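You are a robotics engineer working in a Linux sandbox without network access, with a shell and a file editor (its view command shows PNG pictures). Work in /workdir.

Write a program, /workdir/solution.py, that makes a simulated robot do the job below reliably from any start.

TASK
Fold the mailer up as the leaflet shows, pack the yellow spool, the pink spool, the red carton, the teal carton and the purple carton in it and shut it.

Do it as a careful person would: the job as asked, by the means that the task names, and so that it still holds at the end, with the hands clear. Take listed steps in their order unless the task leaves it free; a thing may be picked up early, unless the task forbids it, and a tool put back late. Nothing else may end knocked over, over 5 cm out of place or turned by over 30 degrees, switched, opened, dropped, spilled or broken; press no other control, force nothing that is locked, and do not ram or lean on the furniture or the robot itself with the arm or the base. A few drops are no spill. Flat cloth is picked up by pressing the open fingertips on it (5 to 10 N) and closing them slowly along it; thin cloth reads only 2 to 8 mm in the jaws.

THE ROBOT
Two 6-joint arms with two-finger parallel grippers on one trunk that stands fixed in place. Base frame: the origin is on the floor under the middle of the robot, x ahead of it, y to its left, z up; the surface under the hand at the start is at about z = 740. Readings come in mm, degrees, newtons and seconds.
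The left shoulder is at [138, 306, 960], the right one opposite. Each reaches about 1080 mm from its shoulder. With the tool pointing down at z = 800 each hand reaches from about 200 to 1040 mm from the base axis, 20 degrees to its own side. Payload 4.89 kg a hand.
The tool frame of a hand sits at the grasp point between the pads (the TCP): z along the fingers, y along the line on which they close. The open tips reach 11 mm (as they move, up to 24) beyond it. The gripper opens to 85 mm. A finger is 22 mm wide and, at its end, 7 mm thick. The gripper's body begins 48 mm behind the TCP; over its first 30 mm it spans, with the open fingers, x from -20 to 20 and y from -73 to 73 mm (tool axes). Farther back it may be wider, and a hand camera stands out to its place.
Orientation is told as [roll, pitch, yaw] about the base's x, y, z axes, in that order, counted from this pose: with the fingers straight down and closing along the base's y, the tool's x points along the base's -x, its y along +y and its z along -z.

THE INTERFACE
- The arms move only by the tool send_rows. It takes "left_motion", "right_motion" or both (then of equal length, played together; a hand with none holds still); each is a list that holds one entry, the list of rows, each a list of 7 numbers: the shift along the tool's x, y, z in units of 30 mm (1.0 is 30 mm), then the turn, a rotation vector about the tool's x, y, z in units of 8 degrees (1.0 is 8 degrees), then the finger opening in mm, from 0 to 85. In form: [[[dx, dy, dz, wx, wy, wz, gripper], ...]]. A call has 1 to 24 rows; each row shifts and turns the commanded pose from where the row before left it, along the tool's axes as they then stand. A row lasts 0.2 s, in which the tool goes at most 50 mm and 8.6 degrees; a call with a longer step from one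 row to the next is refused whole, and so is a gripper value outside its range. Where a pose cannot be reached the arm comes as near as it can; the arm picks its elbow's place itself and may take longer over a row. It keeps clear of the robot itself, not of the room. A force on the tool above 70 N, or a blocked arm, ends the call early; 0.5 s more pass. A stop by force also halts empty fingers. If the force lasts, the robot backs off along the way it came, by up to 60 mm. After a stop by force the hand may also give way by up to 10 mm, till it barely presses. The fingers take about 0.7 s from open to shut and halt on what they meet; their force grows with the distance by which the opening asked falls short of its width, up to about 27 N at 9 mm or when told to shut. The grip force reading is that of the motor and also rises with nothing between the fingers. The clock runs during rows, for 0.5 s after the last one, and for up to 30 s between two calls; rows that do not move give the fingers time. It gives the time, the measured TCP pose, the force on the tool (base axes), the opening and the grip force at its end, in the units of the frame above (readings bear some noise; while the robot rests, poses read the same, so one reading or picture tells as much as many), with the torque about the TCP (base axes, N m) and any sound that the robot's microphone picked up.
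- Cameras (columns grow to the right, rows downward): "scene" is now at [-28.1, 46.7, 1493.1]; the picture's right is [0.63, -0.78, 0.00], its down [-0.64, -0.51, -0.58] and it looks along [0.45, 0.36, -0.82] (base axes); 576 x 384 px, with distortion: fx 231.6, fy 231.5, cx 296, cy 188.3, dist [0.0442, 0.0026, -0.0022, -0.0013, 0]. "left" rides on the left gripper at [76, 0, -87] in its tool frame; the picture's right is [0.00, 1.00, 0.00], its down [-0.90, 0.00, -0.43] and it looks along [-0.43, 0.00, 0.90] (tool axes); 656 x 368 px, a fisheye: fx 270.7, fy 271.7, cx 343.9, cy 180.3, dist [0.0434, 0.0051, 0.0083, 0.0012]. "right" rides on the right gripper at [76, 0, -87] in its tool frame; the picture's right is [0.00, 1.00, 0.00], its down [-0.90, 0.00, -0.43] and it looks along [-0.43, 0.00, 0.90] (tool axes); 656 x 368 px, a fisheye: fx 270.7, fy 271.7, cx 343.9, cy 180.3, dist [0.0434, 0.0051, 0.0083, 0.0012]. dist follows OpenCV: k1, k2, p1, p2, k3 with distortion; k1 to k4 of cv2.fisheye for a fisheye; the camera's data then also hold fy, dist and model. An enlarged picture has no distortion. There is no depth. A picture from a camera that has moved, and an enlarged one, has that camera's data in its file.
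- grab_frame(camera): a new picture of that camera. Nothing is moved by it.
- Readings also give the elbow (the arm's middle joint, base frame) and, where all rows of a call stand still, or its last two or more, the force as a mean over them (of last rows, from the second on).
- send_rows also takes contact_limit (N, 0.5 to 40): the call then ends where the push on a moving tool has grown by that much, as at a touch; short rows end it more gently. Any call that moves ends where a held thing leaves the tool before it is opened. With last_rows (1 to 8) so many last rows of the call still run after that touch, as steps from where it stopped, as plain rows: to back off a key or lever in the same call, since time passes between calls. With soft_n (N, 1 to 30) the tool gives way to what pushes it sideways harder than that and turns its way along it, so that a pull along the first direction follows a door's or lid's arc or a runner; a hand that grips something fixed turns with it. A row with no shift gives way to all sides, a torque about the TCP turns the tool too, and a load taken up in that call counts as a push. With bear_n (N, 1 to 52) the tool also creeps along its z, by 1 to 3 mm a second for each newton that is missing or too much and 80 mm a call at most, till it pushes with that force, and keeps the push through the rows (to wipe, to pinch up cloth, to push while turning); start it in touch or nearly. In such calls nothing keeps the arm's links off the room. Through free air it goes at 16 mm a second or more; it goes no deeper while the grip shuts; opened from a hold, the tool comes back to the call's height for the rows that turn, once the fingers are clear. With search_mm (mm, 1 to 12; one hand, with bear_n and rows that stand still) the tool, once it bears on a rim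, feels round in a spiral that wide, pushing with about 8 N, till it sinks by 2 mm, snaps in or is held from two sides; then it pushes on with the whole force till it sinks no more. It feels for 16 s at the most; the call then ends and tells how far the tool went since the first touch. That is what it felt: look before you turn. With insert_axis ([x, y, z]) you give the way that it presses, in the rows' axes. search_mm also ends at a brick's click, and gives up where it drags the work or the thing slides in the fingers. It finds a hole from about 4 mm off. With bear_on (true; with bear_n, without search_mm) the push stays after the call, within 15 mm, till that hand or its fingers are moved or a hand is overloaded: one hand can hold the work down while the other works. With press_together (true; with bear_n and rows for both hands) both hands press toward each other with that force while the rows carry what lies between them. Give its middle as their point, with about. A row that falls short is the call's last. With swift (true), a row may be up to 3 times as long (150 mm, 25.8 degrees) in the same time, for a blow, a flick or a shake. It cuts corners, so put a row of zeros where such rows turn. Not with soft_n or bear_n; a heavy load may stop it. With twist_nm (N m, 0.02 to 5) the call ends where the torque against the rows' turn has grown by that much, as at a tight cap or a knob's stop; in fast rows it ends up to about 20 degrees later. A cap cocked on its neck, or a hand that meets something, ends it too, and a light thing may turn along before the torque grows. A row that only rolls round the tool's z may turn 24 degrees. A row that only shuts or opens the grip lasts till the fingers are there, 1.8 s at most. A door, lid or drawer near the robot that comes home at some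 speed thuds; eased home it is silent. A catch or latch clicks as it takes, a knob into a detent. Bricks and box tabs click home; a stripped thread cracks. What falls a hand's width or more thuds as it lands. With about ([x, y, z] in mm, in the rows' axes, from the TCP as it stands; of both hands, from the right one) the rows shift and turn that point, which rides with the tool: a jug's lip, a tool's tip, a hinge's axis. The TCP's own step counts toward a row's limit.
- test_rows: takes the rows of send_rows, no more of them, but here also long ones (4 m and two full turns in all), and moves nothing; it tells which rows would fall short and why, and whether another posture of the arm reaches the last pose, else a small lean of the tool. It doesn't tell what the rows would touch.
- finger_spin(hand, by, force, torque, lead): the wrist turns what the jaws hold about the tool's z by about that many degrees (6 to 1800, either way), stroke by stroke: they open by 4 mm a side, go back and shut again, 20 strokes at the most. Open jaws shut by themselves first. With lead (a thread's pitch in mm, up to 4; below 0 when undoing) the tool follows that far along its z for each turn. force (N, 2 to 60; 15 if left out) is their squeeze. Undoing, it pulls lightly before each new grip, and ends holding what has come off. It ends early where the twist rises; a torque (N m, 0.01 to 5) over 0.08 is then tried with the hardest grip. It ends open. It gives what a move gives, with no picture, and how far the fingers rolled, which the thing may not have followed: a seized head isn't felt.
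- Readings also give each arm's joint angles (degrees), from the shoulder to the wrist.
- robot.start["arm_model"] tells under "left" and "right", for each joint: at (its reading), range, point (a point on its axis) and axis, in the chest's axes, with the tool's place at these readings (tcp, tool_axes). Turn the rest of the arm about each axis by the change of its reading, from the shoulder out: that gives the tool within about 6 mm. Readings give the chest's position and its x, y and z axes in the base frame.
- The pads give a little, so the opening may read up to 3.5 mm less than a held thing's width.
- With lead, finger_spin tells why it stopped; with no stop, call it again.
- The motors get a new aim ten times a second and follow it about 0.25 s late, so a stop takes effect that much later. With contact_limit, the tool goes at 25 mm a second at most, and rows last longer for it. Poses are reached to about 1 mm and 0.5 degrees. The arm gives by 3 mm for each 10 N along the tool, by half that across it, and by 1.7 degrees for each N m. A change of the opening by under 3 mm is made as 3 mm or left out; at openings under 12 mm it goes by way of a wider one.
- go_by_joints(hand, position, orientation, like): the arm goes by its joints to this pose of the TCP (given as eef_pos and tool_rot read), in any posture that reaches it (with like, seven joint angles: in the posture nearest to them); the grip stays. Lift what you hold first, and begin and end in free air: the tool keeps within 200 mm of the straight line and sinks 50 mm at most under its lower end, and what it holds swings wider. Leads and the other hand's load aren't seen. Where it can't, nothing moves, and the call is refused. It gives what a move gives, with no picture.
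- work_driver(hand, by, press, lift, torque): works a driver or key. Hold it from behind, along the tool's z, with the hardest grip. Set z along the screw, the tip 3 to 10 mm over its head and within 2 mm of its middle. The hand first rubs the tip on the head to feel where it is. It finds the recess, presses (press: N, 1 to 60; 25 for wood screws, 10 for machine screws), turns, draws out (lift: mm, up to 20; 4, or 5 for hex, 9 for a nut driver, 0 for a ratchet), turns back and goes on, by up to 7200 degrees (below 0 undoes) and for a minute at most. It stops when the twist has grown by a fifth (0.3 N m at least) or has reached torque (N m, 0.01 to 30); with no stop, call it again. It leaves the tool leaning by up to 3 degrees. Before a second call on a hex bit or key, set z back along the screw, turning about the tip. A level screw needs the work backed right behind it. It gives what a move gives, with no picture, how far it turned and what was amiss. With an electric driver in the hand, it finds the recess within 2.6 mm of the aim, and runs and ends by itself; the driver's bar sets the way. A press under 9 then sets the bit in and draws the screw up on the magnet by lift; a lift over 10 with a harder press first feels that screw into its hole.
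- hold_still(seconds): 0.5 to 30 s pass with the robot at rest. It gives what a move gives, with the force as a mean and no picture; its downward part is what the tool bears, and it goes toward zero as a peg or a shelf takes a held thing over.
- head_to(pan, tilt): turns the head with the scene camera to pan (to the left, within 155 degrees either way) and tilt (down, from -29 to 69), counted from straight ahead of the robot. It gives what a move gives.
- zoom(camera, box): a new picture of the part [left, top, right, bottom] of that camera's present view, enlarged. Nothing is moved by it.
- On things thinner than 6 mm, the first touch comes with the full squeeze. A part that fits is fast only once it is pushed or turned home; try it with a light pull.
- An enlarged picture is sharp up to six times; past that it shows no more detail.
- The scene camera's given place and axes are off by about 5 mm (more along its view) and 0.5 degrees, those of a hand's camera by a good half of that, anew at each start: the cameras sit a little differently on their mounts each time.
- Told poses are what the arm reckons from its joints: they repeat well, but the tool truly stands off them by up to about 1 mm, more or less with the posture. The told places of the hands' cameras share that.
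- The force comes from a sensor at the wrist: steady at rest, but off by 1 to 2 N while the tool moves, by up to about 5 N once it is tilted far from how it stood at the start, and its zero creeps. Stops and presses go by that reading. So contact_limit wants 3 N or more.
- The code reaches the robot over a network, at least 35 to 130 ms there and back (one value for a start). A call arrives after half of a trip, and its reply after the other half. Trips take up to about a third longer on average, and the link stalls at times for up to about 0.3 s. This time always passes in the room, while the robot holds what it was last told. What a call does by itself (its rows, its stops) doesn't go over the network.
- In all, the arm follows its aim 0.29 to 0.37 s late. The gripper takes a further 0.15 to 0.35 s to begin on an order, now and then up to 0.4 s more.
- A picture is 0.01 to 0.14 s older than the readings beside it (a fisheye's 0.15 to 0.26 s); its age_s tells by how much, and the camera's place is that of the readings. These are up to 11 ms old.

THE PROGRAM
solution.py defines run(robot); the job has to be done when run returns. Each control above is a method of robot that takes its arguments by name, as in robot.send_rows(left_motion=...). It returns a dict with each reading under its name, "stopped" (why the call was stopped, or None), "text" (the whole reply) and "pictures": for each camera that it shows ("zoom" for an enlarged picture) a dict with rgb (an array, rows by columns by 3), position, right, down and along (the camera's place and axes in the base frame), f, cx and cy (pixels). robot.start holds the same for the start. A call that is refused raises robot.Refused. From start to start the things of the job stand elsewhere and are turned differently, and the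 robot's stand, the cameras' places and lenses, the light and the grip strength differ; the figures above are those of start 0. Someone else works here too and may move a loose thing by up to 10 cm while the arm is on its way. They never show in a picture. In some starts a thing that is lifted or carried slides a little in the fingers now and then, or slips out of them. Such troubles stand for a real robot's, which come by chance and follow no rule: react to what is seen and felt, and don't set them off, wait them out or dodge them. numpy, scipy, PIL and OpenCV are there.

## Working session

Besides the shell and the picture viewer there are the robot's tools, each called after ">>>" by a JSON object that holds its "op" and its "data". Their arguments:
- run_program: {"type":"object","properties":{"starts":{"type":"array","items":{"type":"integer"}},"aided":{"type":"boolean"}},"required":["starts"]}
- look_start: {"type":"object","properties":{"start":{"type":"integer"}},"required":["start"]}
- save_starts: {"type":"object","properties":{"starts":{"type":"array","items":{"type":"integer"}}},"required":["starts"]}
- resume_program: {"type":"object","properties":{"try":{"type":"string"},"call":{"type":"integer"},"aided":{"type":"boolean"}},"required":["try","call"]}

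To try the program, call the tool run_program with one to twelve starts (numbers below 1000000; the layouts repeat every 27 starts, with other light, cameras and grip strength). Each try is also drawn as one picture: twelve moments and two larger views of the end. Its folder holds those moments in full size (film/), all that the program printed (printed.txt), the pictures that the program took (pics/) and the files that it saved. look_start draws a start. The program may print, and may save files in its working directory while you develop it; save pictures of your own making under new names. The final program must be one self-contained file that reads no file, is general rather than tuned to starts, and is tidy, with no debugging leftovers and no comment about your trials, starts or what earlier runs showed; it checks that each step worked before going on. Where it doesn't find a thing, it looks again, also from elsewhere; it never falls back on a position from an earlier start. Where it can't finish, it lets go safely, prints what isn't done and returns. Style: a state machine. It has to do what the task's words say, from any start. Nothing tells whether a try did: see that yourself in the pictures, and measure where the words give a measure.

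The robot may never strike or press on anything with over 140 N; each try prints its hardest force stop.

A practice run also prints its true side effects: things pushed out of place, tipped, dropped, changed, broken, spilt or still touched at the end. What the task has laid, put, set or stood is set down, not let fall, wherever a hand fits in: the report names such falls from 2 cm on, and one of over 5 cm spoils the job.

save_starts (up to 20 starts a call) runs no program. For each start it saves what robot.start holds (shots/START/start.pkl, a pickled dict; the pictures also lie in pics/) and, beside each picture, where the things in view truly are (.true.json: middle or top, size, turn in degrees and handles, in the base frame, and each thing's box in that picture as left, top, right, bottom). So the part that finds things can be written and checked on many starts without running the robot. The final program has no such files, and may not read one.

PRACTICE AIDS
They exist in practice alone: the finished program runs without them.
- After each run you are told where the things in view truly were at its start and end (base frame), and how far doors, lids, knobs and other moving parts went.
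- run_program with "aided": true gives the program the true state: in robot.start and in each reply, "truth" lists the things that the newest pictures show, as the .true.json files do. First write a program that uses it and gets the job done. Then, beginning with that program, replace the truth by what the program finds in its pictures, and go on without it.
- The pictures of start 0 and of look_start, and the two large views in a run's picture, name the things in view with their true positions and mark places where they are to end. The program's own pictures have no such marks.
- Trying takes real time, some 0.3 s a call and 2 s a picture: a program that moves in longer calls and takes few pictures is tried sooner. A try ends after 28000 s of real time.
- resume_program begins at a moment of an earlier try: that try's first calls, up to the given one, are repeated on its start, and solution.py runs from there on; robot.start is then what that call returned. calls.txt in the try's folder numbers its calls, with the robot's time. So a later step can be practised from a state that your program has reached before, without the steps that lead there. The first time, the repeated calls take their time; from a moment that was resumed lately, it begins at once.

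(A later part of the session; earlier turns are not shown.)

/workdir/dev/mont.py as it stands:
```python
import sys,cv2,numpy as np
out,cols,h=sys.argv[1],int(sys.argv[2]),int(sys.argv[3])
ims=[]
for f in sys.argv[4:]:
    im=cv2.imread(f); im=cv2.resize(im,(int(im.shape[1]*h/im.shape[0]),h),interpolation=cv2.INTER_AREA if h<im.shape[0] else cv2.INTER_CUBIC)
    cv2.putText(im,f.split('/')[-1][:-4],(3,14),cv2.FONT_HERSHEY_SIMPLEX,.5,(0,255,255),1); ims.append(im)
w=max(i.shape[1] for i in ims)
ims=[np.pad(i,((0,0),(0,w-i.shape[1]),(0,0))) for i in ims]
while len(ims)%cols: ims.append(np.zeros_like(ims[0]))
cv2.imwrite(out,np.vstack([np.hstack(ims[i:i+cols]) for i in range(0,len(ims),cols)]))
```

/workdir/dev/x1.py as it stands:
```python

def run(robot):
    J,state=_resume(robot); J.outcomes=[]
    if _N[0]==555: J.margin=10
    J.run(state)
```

>>> {"op": "resume_program", "data": {"try": "066_start432", "call": 459}}

```text
start 432: the program ran to its end; ended at 866 s after 32 calls; force stops 0; side effects: none; picture: runs/069_start432/film.png
truly, at the start (base frame, mm): mailer middle [454.0, 372.0, 741.0], turned -82.0 degrees; yellow spool middle [455.0, 604.0, 748.0], turned 29.0 degrees; mailer inside top [456.0, 372.0, 743.0], turned -82.0 degrees; pink spool middle [425.0, 702.0, 748.0], turned 138.0 degrees; red carton middle [294.0, 209.0, 748.0], turned 8.0 degrees; teal carton middle [610.0, 165.0, 748.0], turned 18.0 degrees; purple carton middle [494.0, 88.0, 748.0], turned -29.0 degrees; mailer left side middle [436.0, 496.0, 741.0], turned to 0.0 degrees (shut 90.0, open 0.0); mailer left back ear middle [530.0, 510.0, 741.0], turned to 0.0 degrees (shut 90.0, open 0.0); mailer left front ear middle [340.0, 482.0, 741.0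], turned to -0.0 degrees (shut 90.0, open 0.0); mailer left lid wing middle [625.0, 513.0, 741.0], turned to 0.0 degrees (shut 90.0, open 0.0); mailer back wall middle [549.0, 386.0, 741.0], turned to -0.0 degrees (shut 90.0, open 0.0); mailer front wall middle [360.0, 358.0, 741.0], turned to -0.0 degrees (shut 90.0, open 0.0); mailer wall top middle [332.0, 354.0, 741.0], turned to -0.0 degrees (shut 90.0, open 0.0); mailer lid middle [639.0, 399.0, 741.0], turned to -0.0 degrees (shut 90.0, open 0.0); mailer inner wall middle [306.0, 350.0, 741.0], turned to -0.0 degrees (shut 90.0, open 0.0)
truly, at the end (base frame, mm): mailer middle [490.0, 149.0, 741.0], turned -87.0 degrees; mailer left side middle [484.0, 250.0, 766.0], turned to 90.0 degrees (shut 90.0, open 0.0); mailer left lid wing middle [488.0, 245.0, 773.0], turned to 93.0 degrees (shut 90.0, open 0.0)
truly, parts that move: mailer left side turns from 90 (shut) to 0 (open) degrees: 0 at the start, 0 to 158 on the way, 90 at the end; mailer left back ear turns from 90 (shut) to 0 (open) degrees: 0 at the start, -69.2 to 165.3 on the way, 89.4 at the end; mailer left front ear turns from 90 (shut) to 0 (open) degrees: -0 at the start, -69.2 to 145.5 on the way, 89.6 at the end; mailer left lid wing turns from 90 (shut) to 0 (open) degrees: 0 at the start, 0 to 162.1 on the way, 93 at the end; mailer back wall turns from 90 (shut) to 0 (open) degrees: -0 at the start, -0 to 90.7 on the way, 87.3 at the end; mailer front wall turns from 90 (shut) to 0 (open) degrees: -0 at the start, -0.1 to 90.6 on the way, 89.4 at the end; mailer wall top turns from 90 (shut) to 0 (open) degrees: -0 at the start, -0 to 97.1 on the way, 88.3 at the end; mailer lid turns from 90 (shut) to 0 (open) degrees: -0 at the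 start, -0 to 91.8 on the way, 91.8 at the end
```

>>> {"op": "resume_program", "data": {"try": "066_start432", "call": 435}}

```text
start 432: the program ran to its end; ended at 819 s after 31 calls; force stops 0; side effects: none; picture: runs/070_start432/film.png
truly, at the start (base frame, mm): mailer middle [454.0, 372.0, 741.0], turned -82.0 degrees; yellow spool middle [455.0, 604.0, 748.0], turned 29.0 degrees; mailer inside top [456.0, 372.0, 743.0], turned -82.0 degrees; pink spool middle [425.0, 702.0, 748.0], turned 138.0 degrees; red carton middle [294.0, 209.0, 748.0], turned 8.0 degrees; teal carton middle [610.0, 165.0, 748.0], turned 18.0 degrees; purple carton middle [494.0, 88.0, 748.0], turned -29.0 degrees; mailer left side middle [436.0, 496.0, 741.0], turned to 0.0 degrees (shut 90.0, open 0.0); mailer left back ear middle [530.0, 510.0, 741.0], turned to 0.0 degrees (shut 90.0, open 0.0); mailer left front ear middle [340.0, 482.0, 741.0], turned to -0.0 degrees (shut 90.0, open 0.0); mailer left lid wing middle [625.0, 513.0, 741.0], turned to 0.0 degrees (shut 90.0, open 0.0); mailer back wall middle [549.0, 386.0, 741.0], turned to -0.0 degrees (shut 90.0, open 0.0); mailer front wall middle [360.0, 358.0, 741.0], turned to -0.0 degrees (shut 90.0, open 0.0); mailer wall top middle [332.0, 354.0, 741.0], turned to -0.0 degrees (shut 90.0, open 0.0); mailer lid middle [639.0, 399.0, 741.0], turned to -0.0 degrees (shut 90.0, open 0.0); mailer inner wall middle [306.0, 350.0, 741.0], turned to -0.0 degrees (shut 90.0, open 0.0)
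truly, at the end (base frame, mm): mailer middle [492.0, 149.0, 741.0], turned -88.0 degrees
truly, parts that move: mailer left side turns from 90 (shut) to 0 (open) degrees: 0 at the start, 0 to 158 on the way, 90 at the end; mailer left back ear turns from 90 (shut) to 0 (open) degrees: 0 at the start, -69.2 to 165.3 on the way, 89.4 at the end; mailer left front ear turns from 90 (shut) to 0 (open) degrees: -0 at the start, -69.2 to 145.5 on the way, 89.6 at the end; mailer left lid wing turns from 90 (shut) to 0 (open) degrees: 0 at the start, 0 to 162.1 on the way, 94 at the end; mailer back wall turns from 90 (shut) to 0 (open) degrees: -0 at the start, -0 to 90.7 on the way, 87.4 at the end; mailer front wall turns from 90 (shut) to 0 (open) degrees: -0 at the start, -0.1 to 90.6 on the way, 89.4 at the end; mailer wall top turns from 90 (shut) to 0 (open) degrees: -0 at the start, -0 to 97.1 on the way, 88.3 at the end; mailer lid turns from 90 (shut) to 0 (open) degrees: -0 at the start, -0 to 92.5 on the way, 92.5 at the end
```

```bash
cd /workdir && dev/lg 067 455 | cut -c1-190 | head -70; echo; dev/lg 068 455 | cut -c1-170 | head -8; dev/lg 070 432 | cut -c1-170 | tail -12; for r in 067_start455 068_start455 069_start432 070_start432; do ls runs/$r/film | tail -1; done; cat dev/ends
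```

```text
## shut_lid call 543 t 949.1 cpu 1
 544 954.8 approach:1649 l[18.7 267.6 168.8] F[-0.2 0.5 0.2] w0.0 r[94.2 -70.2 90.2] F[-1.8 0.3 -1.3] w0.0 | 
 548 957.0 hold_corner:1264 r[92.8 -68.8 62.5] F[-0.2 -0.4 0.4] w0.0 | 
 549 958.8 hold_corner:1265 r[93.3 -68.7 53.7] F[-2.4 -2.4 13.3] w0.0 | 
 550 960.1 swing_lid:1451 l[19.9 260.6 55.7] F[-0.1 -0.7 -0.1] w0.0 | 
 551 965.7 swing_lid:1452 l[20. 42.1 87.] F[-0.1 1.4 3.5] w0.0 | 
 552 967.0 swing_lid:1452 l[20.2 34.2 75.6] F[-0.2 -0.1 3.7] w0.0 | 
 553 968.8 swing_lid:1455 l[19.9 111.1 114.9] F[0.1 -0.8 0.4] w0.0 | 
 554 973.0 tuck_flap:1470 l[19.7 68. 77.8] F[0.3 0. 0.8] w61.9 | 
 555 975.0 tuck_flap:1471 l[20. 47.1 53.9] F[-0.6 0.5 1.8] w61.9 | 
 556 976.6 tuck_flap:1473 r[103.8 -73.7 61.6] F[-0.5 -0.4 -0.3] w0.0 | 
 557 978.0 tuck_flap:1474 r[109.9 -124.9 80.6] F[-0.2 0.3 0.1] w0.0 | 
 558 979.0 tuck_flap:1475 l[20.5 45.8 50.6] F[0.1 0.1 2.] w61.9 | 
 559 981.2 tuck_flap:1476 r[19.7 -81.8 105.8] F[0.2 0.9 0.] w0.0 | 
 560 984.8 tuck_flap:1477 r[19.8 -62.5 69.4] F[-0.1 -3.7 0.7] w0.0 | 
 561 986.5 tuck_flap:1480 l[20.4 47. 48.3] F[-1. 4.7 0.] w62.6 r[19.5 -61.7 61.8] F[-0.6 -5.4 3.8] w0.0 | 
 562 988.1 tuck_flap:1480 l[20.3 46.7 49.7] F[-1.6 6.3 6.5] w63.6 r[19.8 -62.4 58.6] F[0.2 -6.2 7.] w0.0 | 
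 563 989.9 tuck_flap:1480 l[20.8 45.4 51.] F[-3.5 3.4 14.6] w64.9 r[19.5 -73. 55.8] F[-0.3 0.8 -0.7] w0.0 | 
 564 991.2 tuck_flap:1481 r[29.3 -130.2 90.] F[-0.7 0.5 -0.1] w0.0 | 
 565 992.3 tuck_flap:1485 l[20.2 71.1 96.] F[-0. -0.9 -0.8] w61.9 | stopped in row 3 (left hand): the held thing left the tool; the comman 
 566 993.5 tuck_flap:1485 l[19.6 82. 114.2] F[0.1 -1. 0.1] w61.9 | 
!! FAILED shut_lid the flap or a wing catches on a wall
 567 996.3 let_go:1633 l[19.5 82.1 124.8] F[0.3 -0.7 -0.4] w84.0 | 
 568 998.4 let_go:1633 r[29.5 -130.1 100.2] F[-0. 0.3 -0.4] w0.0 | 
## arrange call 568 t 998.4 cpu 2
## shut_lid call 571 t 998.4 cpu 4
 572 1004.5 approach:1649 l[20.9 265. 170.5] F[-0.1 -0.3 0.2] w0.0 r[93.7 -70.4 90.1] F[-0.4 0.1 0.3] w0.0 | 
 576 1007.1 hold_corner:1264 r[93.7 -69.2 62.3] F[0.1 0.1 0.3] w0.0 | 
 577 1008.9 hold_corner:1265 r[93.1 -68.4 53.7] F[-1.6 -1.9 13.2] w0.0 | 
 578 1010.3 swing_lid:1451 l[20.3 259.5 56.] F[-0.2 0.1 -0.3] w0.0 | 
 579 1015.8 swing_lid:1452 l[20.4 41.3 86.7] F[0.4 0.7 0.2] w0.0 | 
 580 1017.2 swing_lid:1452 l[19.9 33.5 76.1] F[-0. 0.3 2.1] w0.0 | 
 581 1019.0 swing_lid:1455 l[20.6 110.3 115.1] F[0. -0.7 0.1] w0.0 | 
 582 1023.1 tuck_flap:1470 l[20. 66.8 78.5] F[0.5 -0. 0.] w61.9 | 
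 583 1025.7 tuck_flap:1471 l[20. 45.8 54.7] F[0.9 0.3 0.9] w62.6 | 
 584 1027.3 tuck_flap:1473 r[103.9 -73.1 60.8] F[-0.2 0.1 -0.2] w0.0 | 
 585 1028.6 tuck_flap:1474 r[109.8 -125.1 79.2] F[-0.3 0.5 -0.4] w0.0 | 
 586 1029.7 tuck_flap:1475 l[20.3 44.4 51.5] F[0.8 0. 1.2] w62.6 | 
 587 1031.9 tuck_flap:1476 r[19.5 -81.7 105.4] F[-0. 0.6 0.2] w0.0 | 
 588 1035.5 tuck_flap:1477 r[19.6 -62.4 69.4] F[-0.2 -3.7 0.5] w0.0 | 
 589 1037.2 tuck_flap:1480 l[20.5 45.2 49.7] F[1. 4.9 0.2] w62.9 r[19.7 -58.5 60.3] F[-0.7 -5.1 1.2] w0.0 | 
 590 1038.8 tuck_flap:1480 l[20.4 44.6 48.8] F[-0.7 4.5 2.4] w62.9 r[19.5 -60. 54.8] F[0.4 -4.3 -1.] w0.0 | 
 591 1040.8 tuck_flap:1480 l[20.1 42.5 44.6] F[0.8 0.8 2.6] w62.6 r[20.2 -70.1 55.2] F[-0.3 1. -0.3] w0.0 | 
 592 1041.9 tuck_flap:1481 r[29.8 -129.6 89.6] F[0.1 0.7 -0.3] w0.0 | 
 593 1043.5 tuck_flap:1483 l[20.5 42.1 40.5] F[-0.3 0.7 2.] w62.6 | 
 594 1045.0 tuck_flap:1485 l[20.1 82. 115.8] F[-0.6 0.1 -0.1] w61.9 | 
 599 1056.9 park:1622 l[-538.9 38.9 290.5] F[0.2 -0.1 -0.1] w0.0 r[-4.6 -444.2 289.9] F[2. 0.1 1.3] w0.0 | 

## arrange call 556 t 978.5 cpu 1
## shut_lid call 559 t 978.5 cpu 2
 560 983.2 approach:1649 l[21.5 265.3 170.6] F[-0.4 0.2 -0.5] w0.0 r[94. -69.4 90.4] F[-0.3 -0.1 -0.4] w0.0 | 
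 564 985.6 hold_corner:1264 r[93.8 -68.5 62.1] F[0.4 -0.1 0.1] w0.0 | 
 565 987.4 hold_corner:1265 r[93.8 -68. 53.4] F[0.5 -2. 11.2] w0.0 | 
 566 988.7 swing_lid:1451 l[20.5 260.6 56.2] F[-0.7 -0.5 0.7] w0.0 | 
 567 994.3 swing_lid:1452 l[21. 41.7 87.2] F[-0.6 -0.2 1.6] w0.0 | 
 568 995.7 swing_lid:1452 l[20.8 34.7 76.8] F[-0.1 -0.4 2.6] w0.0 | 
 451 789.5 tuck_flap:1474 r[109.8 -124.9 80.2] F[-0.2 -0.2 0.1] w0.0 | 
 452 790.5 tuck_flap:1475 l[19.4 43.7 51.7] F[1.4 1.2 2.3] w62.4 | 
 453 792.7 tuck_flap:1476 r[20. -81.9 105.9] F[-0. -0.7 1.3] w0.0 | 
 454 796.3 tuck_flap:1477 r[19.7 -62.9 69.7] F[-0.2 -6.4 2.4] w0.0 | 
 455 799.1 tuck_flap:1480 l[19.5 44.9 49.1] F[1.6 7.1 0.6] w62.8 r[19.5 -61.1 61.] F[-0.2 -6.4 2.3] w0.0 | 
 456 800.6 tuck_flap:1480 l[19.2 44.6 48.] F[0.9 5.5 3.3] w62.8 r[19.6 -62.4 54.8] F[-0.1 -5.7 -0.1] w0.0 | 
 457 802.8 tuck_flap:1480 l[19.6 42.2 45.3] F[0.8 0.9 1.] w62.0 r[19.4 -72.6 56.2] F[-0.1 -0.7 1.1] w0.0 | stopped in row 5 (left hand): the held thing left the tool; the
 458 804.2 tuck_flap:1480 l[19.6 42.4 44.8] F[0.2 0.1 4.3] w62.4 r[19.3 -72.7 56.3] F[-0.2 -0.6 1.1] w0.0 | 
 459 805.4 tuck_flap:1481 r[30. -129.7 89.5] F[-0.2 -0.7 1.1] w0.0 | 
 460 806.9 tuck_flap:1483 l[19.9 42.3 39.8] F[-0.5 1.1 2.8] w62.0 | 
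 461 808.5 tuck_flap:1485 l[19.4 81.5 114.9] F[1.5 0.1 0.3] w62.0 | 
 466 818.7 park:1622 l[-437.8 -153.9 289.7] F[-0.1 0.3 -0.2] w0.0 r[441.6 -191.6 290.2] F[-1. -1.5 1.6] w0.0 | 
11_1057s.png
11_1035s.png
11_866s.png
11_819s.png
#!/bin/bash
# ends RUN : montage of the last film frame of each start
cd /workdir; fs=""; for d in runs/$1_start*; do f=$(ls $d/film/*.png | tail -1); cp $f /tmp/e_${d##*start}.png; fs="$fs /tmp/e_${d##*start}.png"; done
python3 dev/mont.py /tmp/m.png 4 ${2:-340} $fs
```

```bash
cd /workdir && sed -i 's/==555/==556/' dev/x1.py && dev/res 066 455 555 dev/x1.py
```

```text
2322 solution.py
03:37:23
```

>>> {"op": "resume_program", "data": {"try": "066_start455", "call": 555}}

```text
start 455: the program ran to its end; ended at 1097 s after 69 calls; force stops 0; side effects: none; picture: runs/071_start455/film.png
truly, at the start (base frame, mm): mailer middle [776.0, 58.0, 741.0], turned -159.0 degrees; yellow spool middle [983.0, 252.0, 748.0], turned -49.0 degrees; mailer inside top [776.0, 57.0, 743.0], turned -159.0 degrees; pink spool middle [834.0, 255.0, 748.0], turned 116.0 degrees; red carton middle [553.0, -198.0, 748.0], turned -24.0 degrees; teal carton middle [533.0, -53.0, 748.0], turned 162.0 degrees; purple carton middle [627.0, -153.0, 748.0], turned -162.0 degrees; mailer right back ear middle [692.0, -75.0, 741.0], turned to 0.0 degrees (shut 90.0, open 0.0); mailer right lid wing middle [735.0, -159.0, 741.0], turned to 0.0 degrees (shut 90.0, open 0.0); mailer right side middle [658.0, 14.0, 741.0], turned to 0.0 degrees (shut 90.0, open 0.0); mailer right front ear middle [624.0, 105.0, 741.0], turned to -0.0 degrees (shut 90.0, open 0.0); mailer inner wall middle [723.0, 199.0, 741.0], turned to -0.0 degrees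 (shut 90.0, open 0.0); mailer wall top middle [732.0, 174.0, 741.0], turned to -0.0 degrees (shut 90.0, open 0.0); mailer front wall middle [742.0, 148.0, 741.0], turned to -0.0 degrees (shut 90.0, open 0.0); mailer back wall middle [810.0, -31.0, 741.0], turned to -0.0 degrees (shut 90.0, open 0.0); mailer lid middle [842.0, -116.0, 741.0], turned to -0.0 degrees (shut 90.0, open 0.0)
truly, at the end (base frame, mm): mailer middle [594.0, -175.0, 741.0], turned -47.0 degrees
truly, parts that move: mailer right back ear turns from 90 (shut) to 0 (open) degrees: 0 at the start, 0 to 94.7 on the way, 89.4 at the end; mailer right lid wing turns from 90 (shut) to 0 (open) degrees: 0 at the start, 0 to 93.4 on the way, 92.6 at the end; mailer right side turns from 90 (shut) to 0 (open) degrees: 0 at the start, 0 to 90.2 on the way, 90.2 at the end; mailer right front ear turns from 90 (shut) to 0 (open) degrees: -0 at the start, -0 to 89.6 on the way, 89.6 at the end; mailer inner wall turns from 90 (shut) to 0 (open) degrees: -0 at the start, -0 to 88.5 on the way, 88.5 at the end; mailer wall top turns from 90 (shut) to 0 (open) degrees: -0 at the start, -0 to 92.4 on the way, 90.6 at the end; mailer front wall turns from 90 (shut) to 0 (open) degrees: -0 at the start, -0 to 89.7 on the way, 89.4 at the end; mailer back wall turns from 90 (shut) to 0 (open) degrees: -0 at the start, -0 to 90.7 on the way, 87.3 at the end
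Trouble trying to make room to work: the arms have no room for a move.
Trouble trying to make room to work: the arms have no room for a move.
Trouble trying to make room to work: a pose was out of reach.
```

```bash
cd /workdir && dev/lg 071 455 | cut -c1-170 | head -30; for r in 067_start455/film/11_1057s 068_start455/film/11_1035s 069_start432/film/11_866s 070_start432/film/11_819s; do cp runs/$r.png /tmp/e_${r:0:3}.png; done; cp $(ls runs/071_start455/film/* | tail -1) /tmp/e_071.png;  python3 dev/mont.py /tmp/m.png 3 340 /tmp/e_06[789].png /tmp/e_07[01].png
```

```text
## arrange call 556 t 978.5 cpu 0
## slide call 559 t 978.5 cpu 1
 560 985.2 park:1622 r[-6.7 -440.9 289.4] F[1.7 0.4 0.5] w0.0 | 
!! FAILED slide the arms have no room for a move
!! FAILED arrange the arms have no room for a move
 561 987.5 let_go:1633 l[17.5 101.9 132.1] F[-1. -0.2 0.1] w84.0 | 
 562 989.7 let_go:1633 r[-6.8 -440.8 298.5] F[-0.2 -0.9 -0.8] w0.0 | 
## arrange call 562 t 989.7 cpu 1
## slide call 564 t 989.7 cpu 2
!! FAILED slide the arms have no room for a move
!! FAILED arrange the arms have no room for a move
 565 992.7 let_go:1633 l[17.3 103.2 132.1] F[-1.2 -0.3 -0.1] w84.0 | left hand out of reach, approached as far as the arm can: row 7 (row 73 at its end (1 is at the shoul
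 566 994.9 let_go:1633 r[-6.7 -439.6 309.5] F[-0.1 -0.4 -0.4] w0.0 | 
## arrange call 566 t 994.9 cpu 2
## slide call 568 t 994.9 cpu 3
 569 997.8 park:1622 r[-6.8 -440.4 290.7] F[0. -0.6 0.5] w0.0 | 
 570 998.8 slide:2011 l[15.3 103.1 149.9] F[-1.1 -0.2 -0.1] w84.0 | left hand out of reach, approached as far as the arm can: row 1 (row 13 at its end (1 is at the should
!! FAILED slide a pose was out of reach
!! FAILED arrange a pose was out of reach
 571 1001.1 let_go:1633 l[14.4 102.5 158.9] F[-1. -0.3 -0.2] w84.0 | 
 572 1003.2 let_go:1633 r[-7. -440.5 300.7] F[0.3 0.3 -0.4] w0.0 | 
## arrange call 572 t 1003.2 cpu 3
## slide call 574 t 1003.2 cpu 3
 575 1006.0 park:1622 r[-6.2 -441.5 289.7] F[0.3 0.4 -0.3] w0.0 | 
 576 1009.2 slide:2011 l[0.6 -68.3 108.6] F[-0.9 0.2 -0.1] w31.3 | 
 579 1011.5 slide:2015 l[0.5 -68.1 70.1] F[0.6 -0.7 0.5] w31.3 | 
 582 1016.9 slide:2019 l[-0.1 -67.6 27.2] F[-0.4 -0.2 0.4] w31.3 | 
 583 1019.5 slide:2021 l[-0.2 -67.6 27.3] F[-0.6 0.2 -0.2] w9.5 | 
 584 1021.8 slide:2022 l[3.1 -138.7 27.5] F[-0.3 -0. -0.5] w9.5 | 
 585 1023.8 slide:2025 l[0.2 -68.4 27.3] F[0. -0.8 0.2] w30.3 | 
```

View /tmp/m.png

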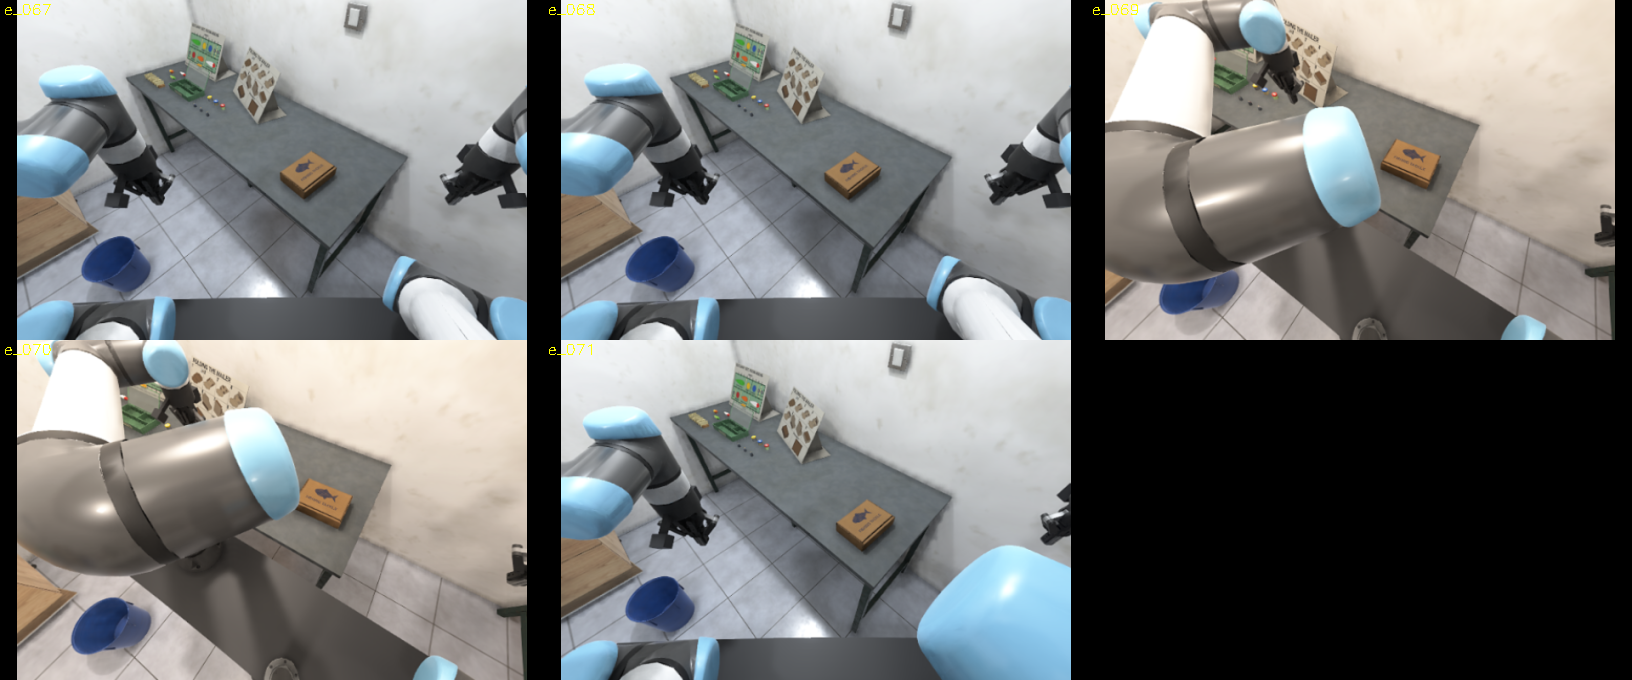

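```bash
cd /workdir && cp -r src /tmp/src_072 && dev/build dev/log.py && python3 dev/lint.py && tail -3 solution.py | cut -c1-100
```

```text
2308 solution.py
03:44:23
long lines 0
    b=Frame(); b.__dict__.update(bench); r.room=Room(b,depth); r.room.bare=np.unpackbits(bare)[:r.ro
    r.look('scene')
    return J,next(s for s,h in J.handlers.items() if h.__name__==name)
```

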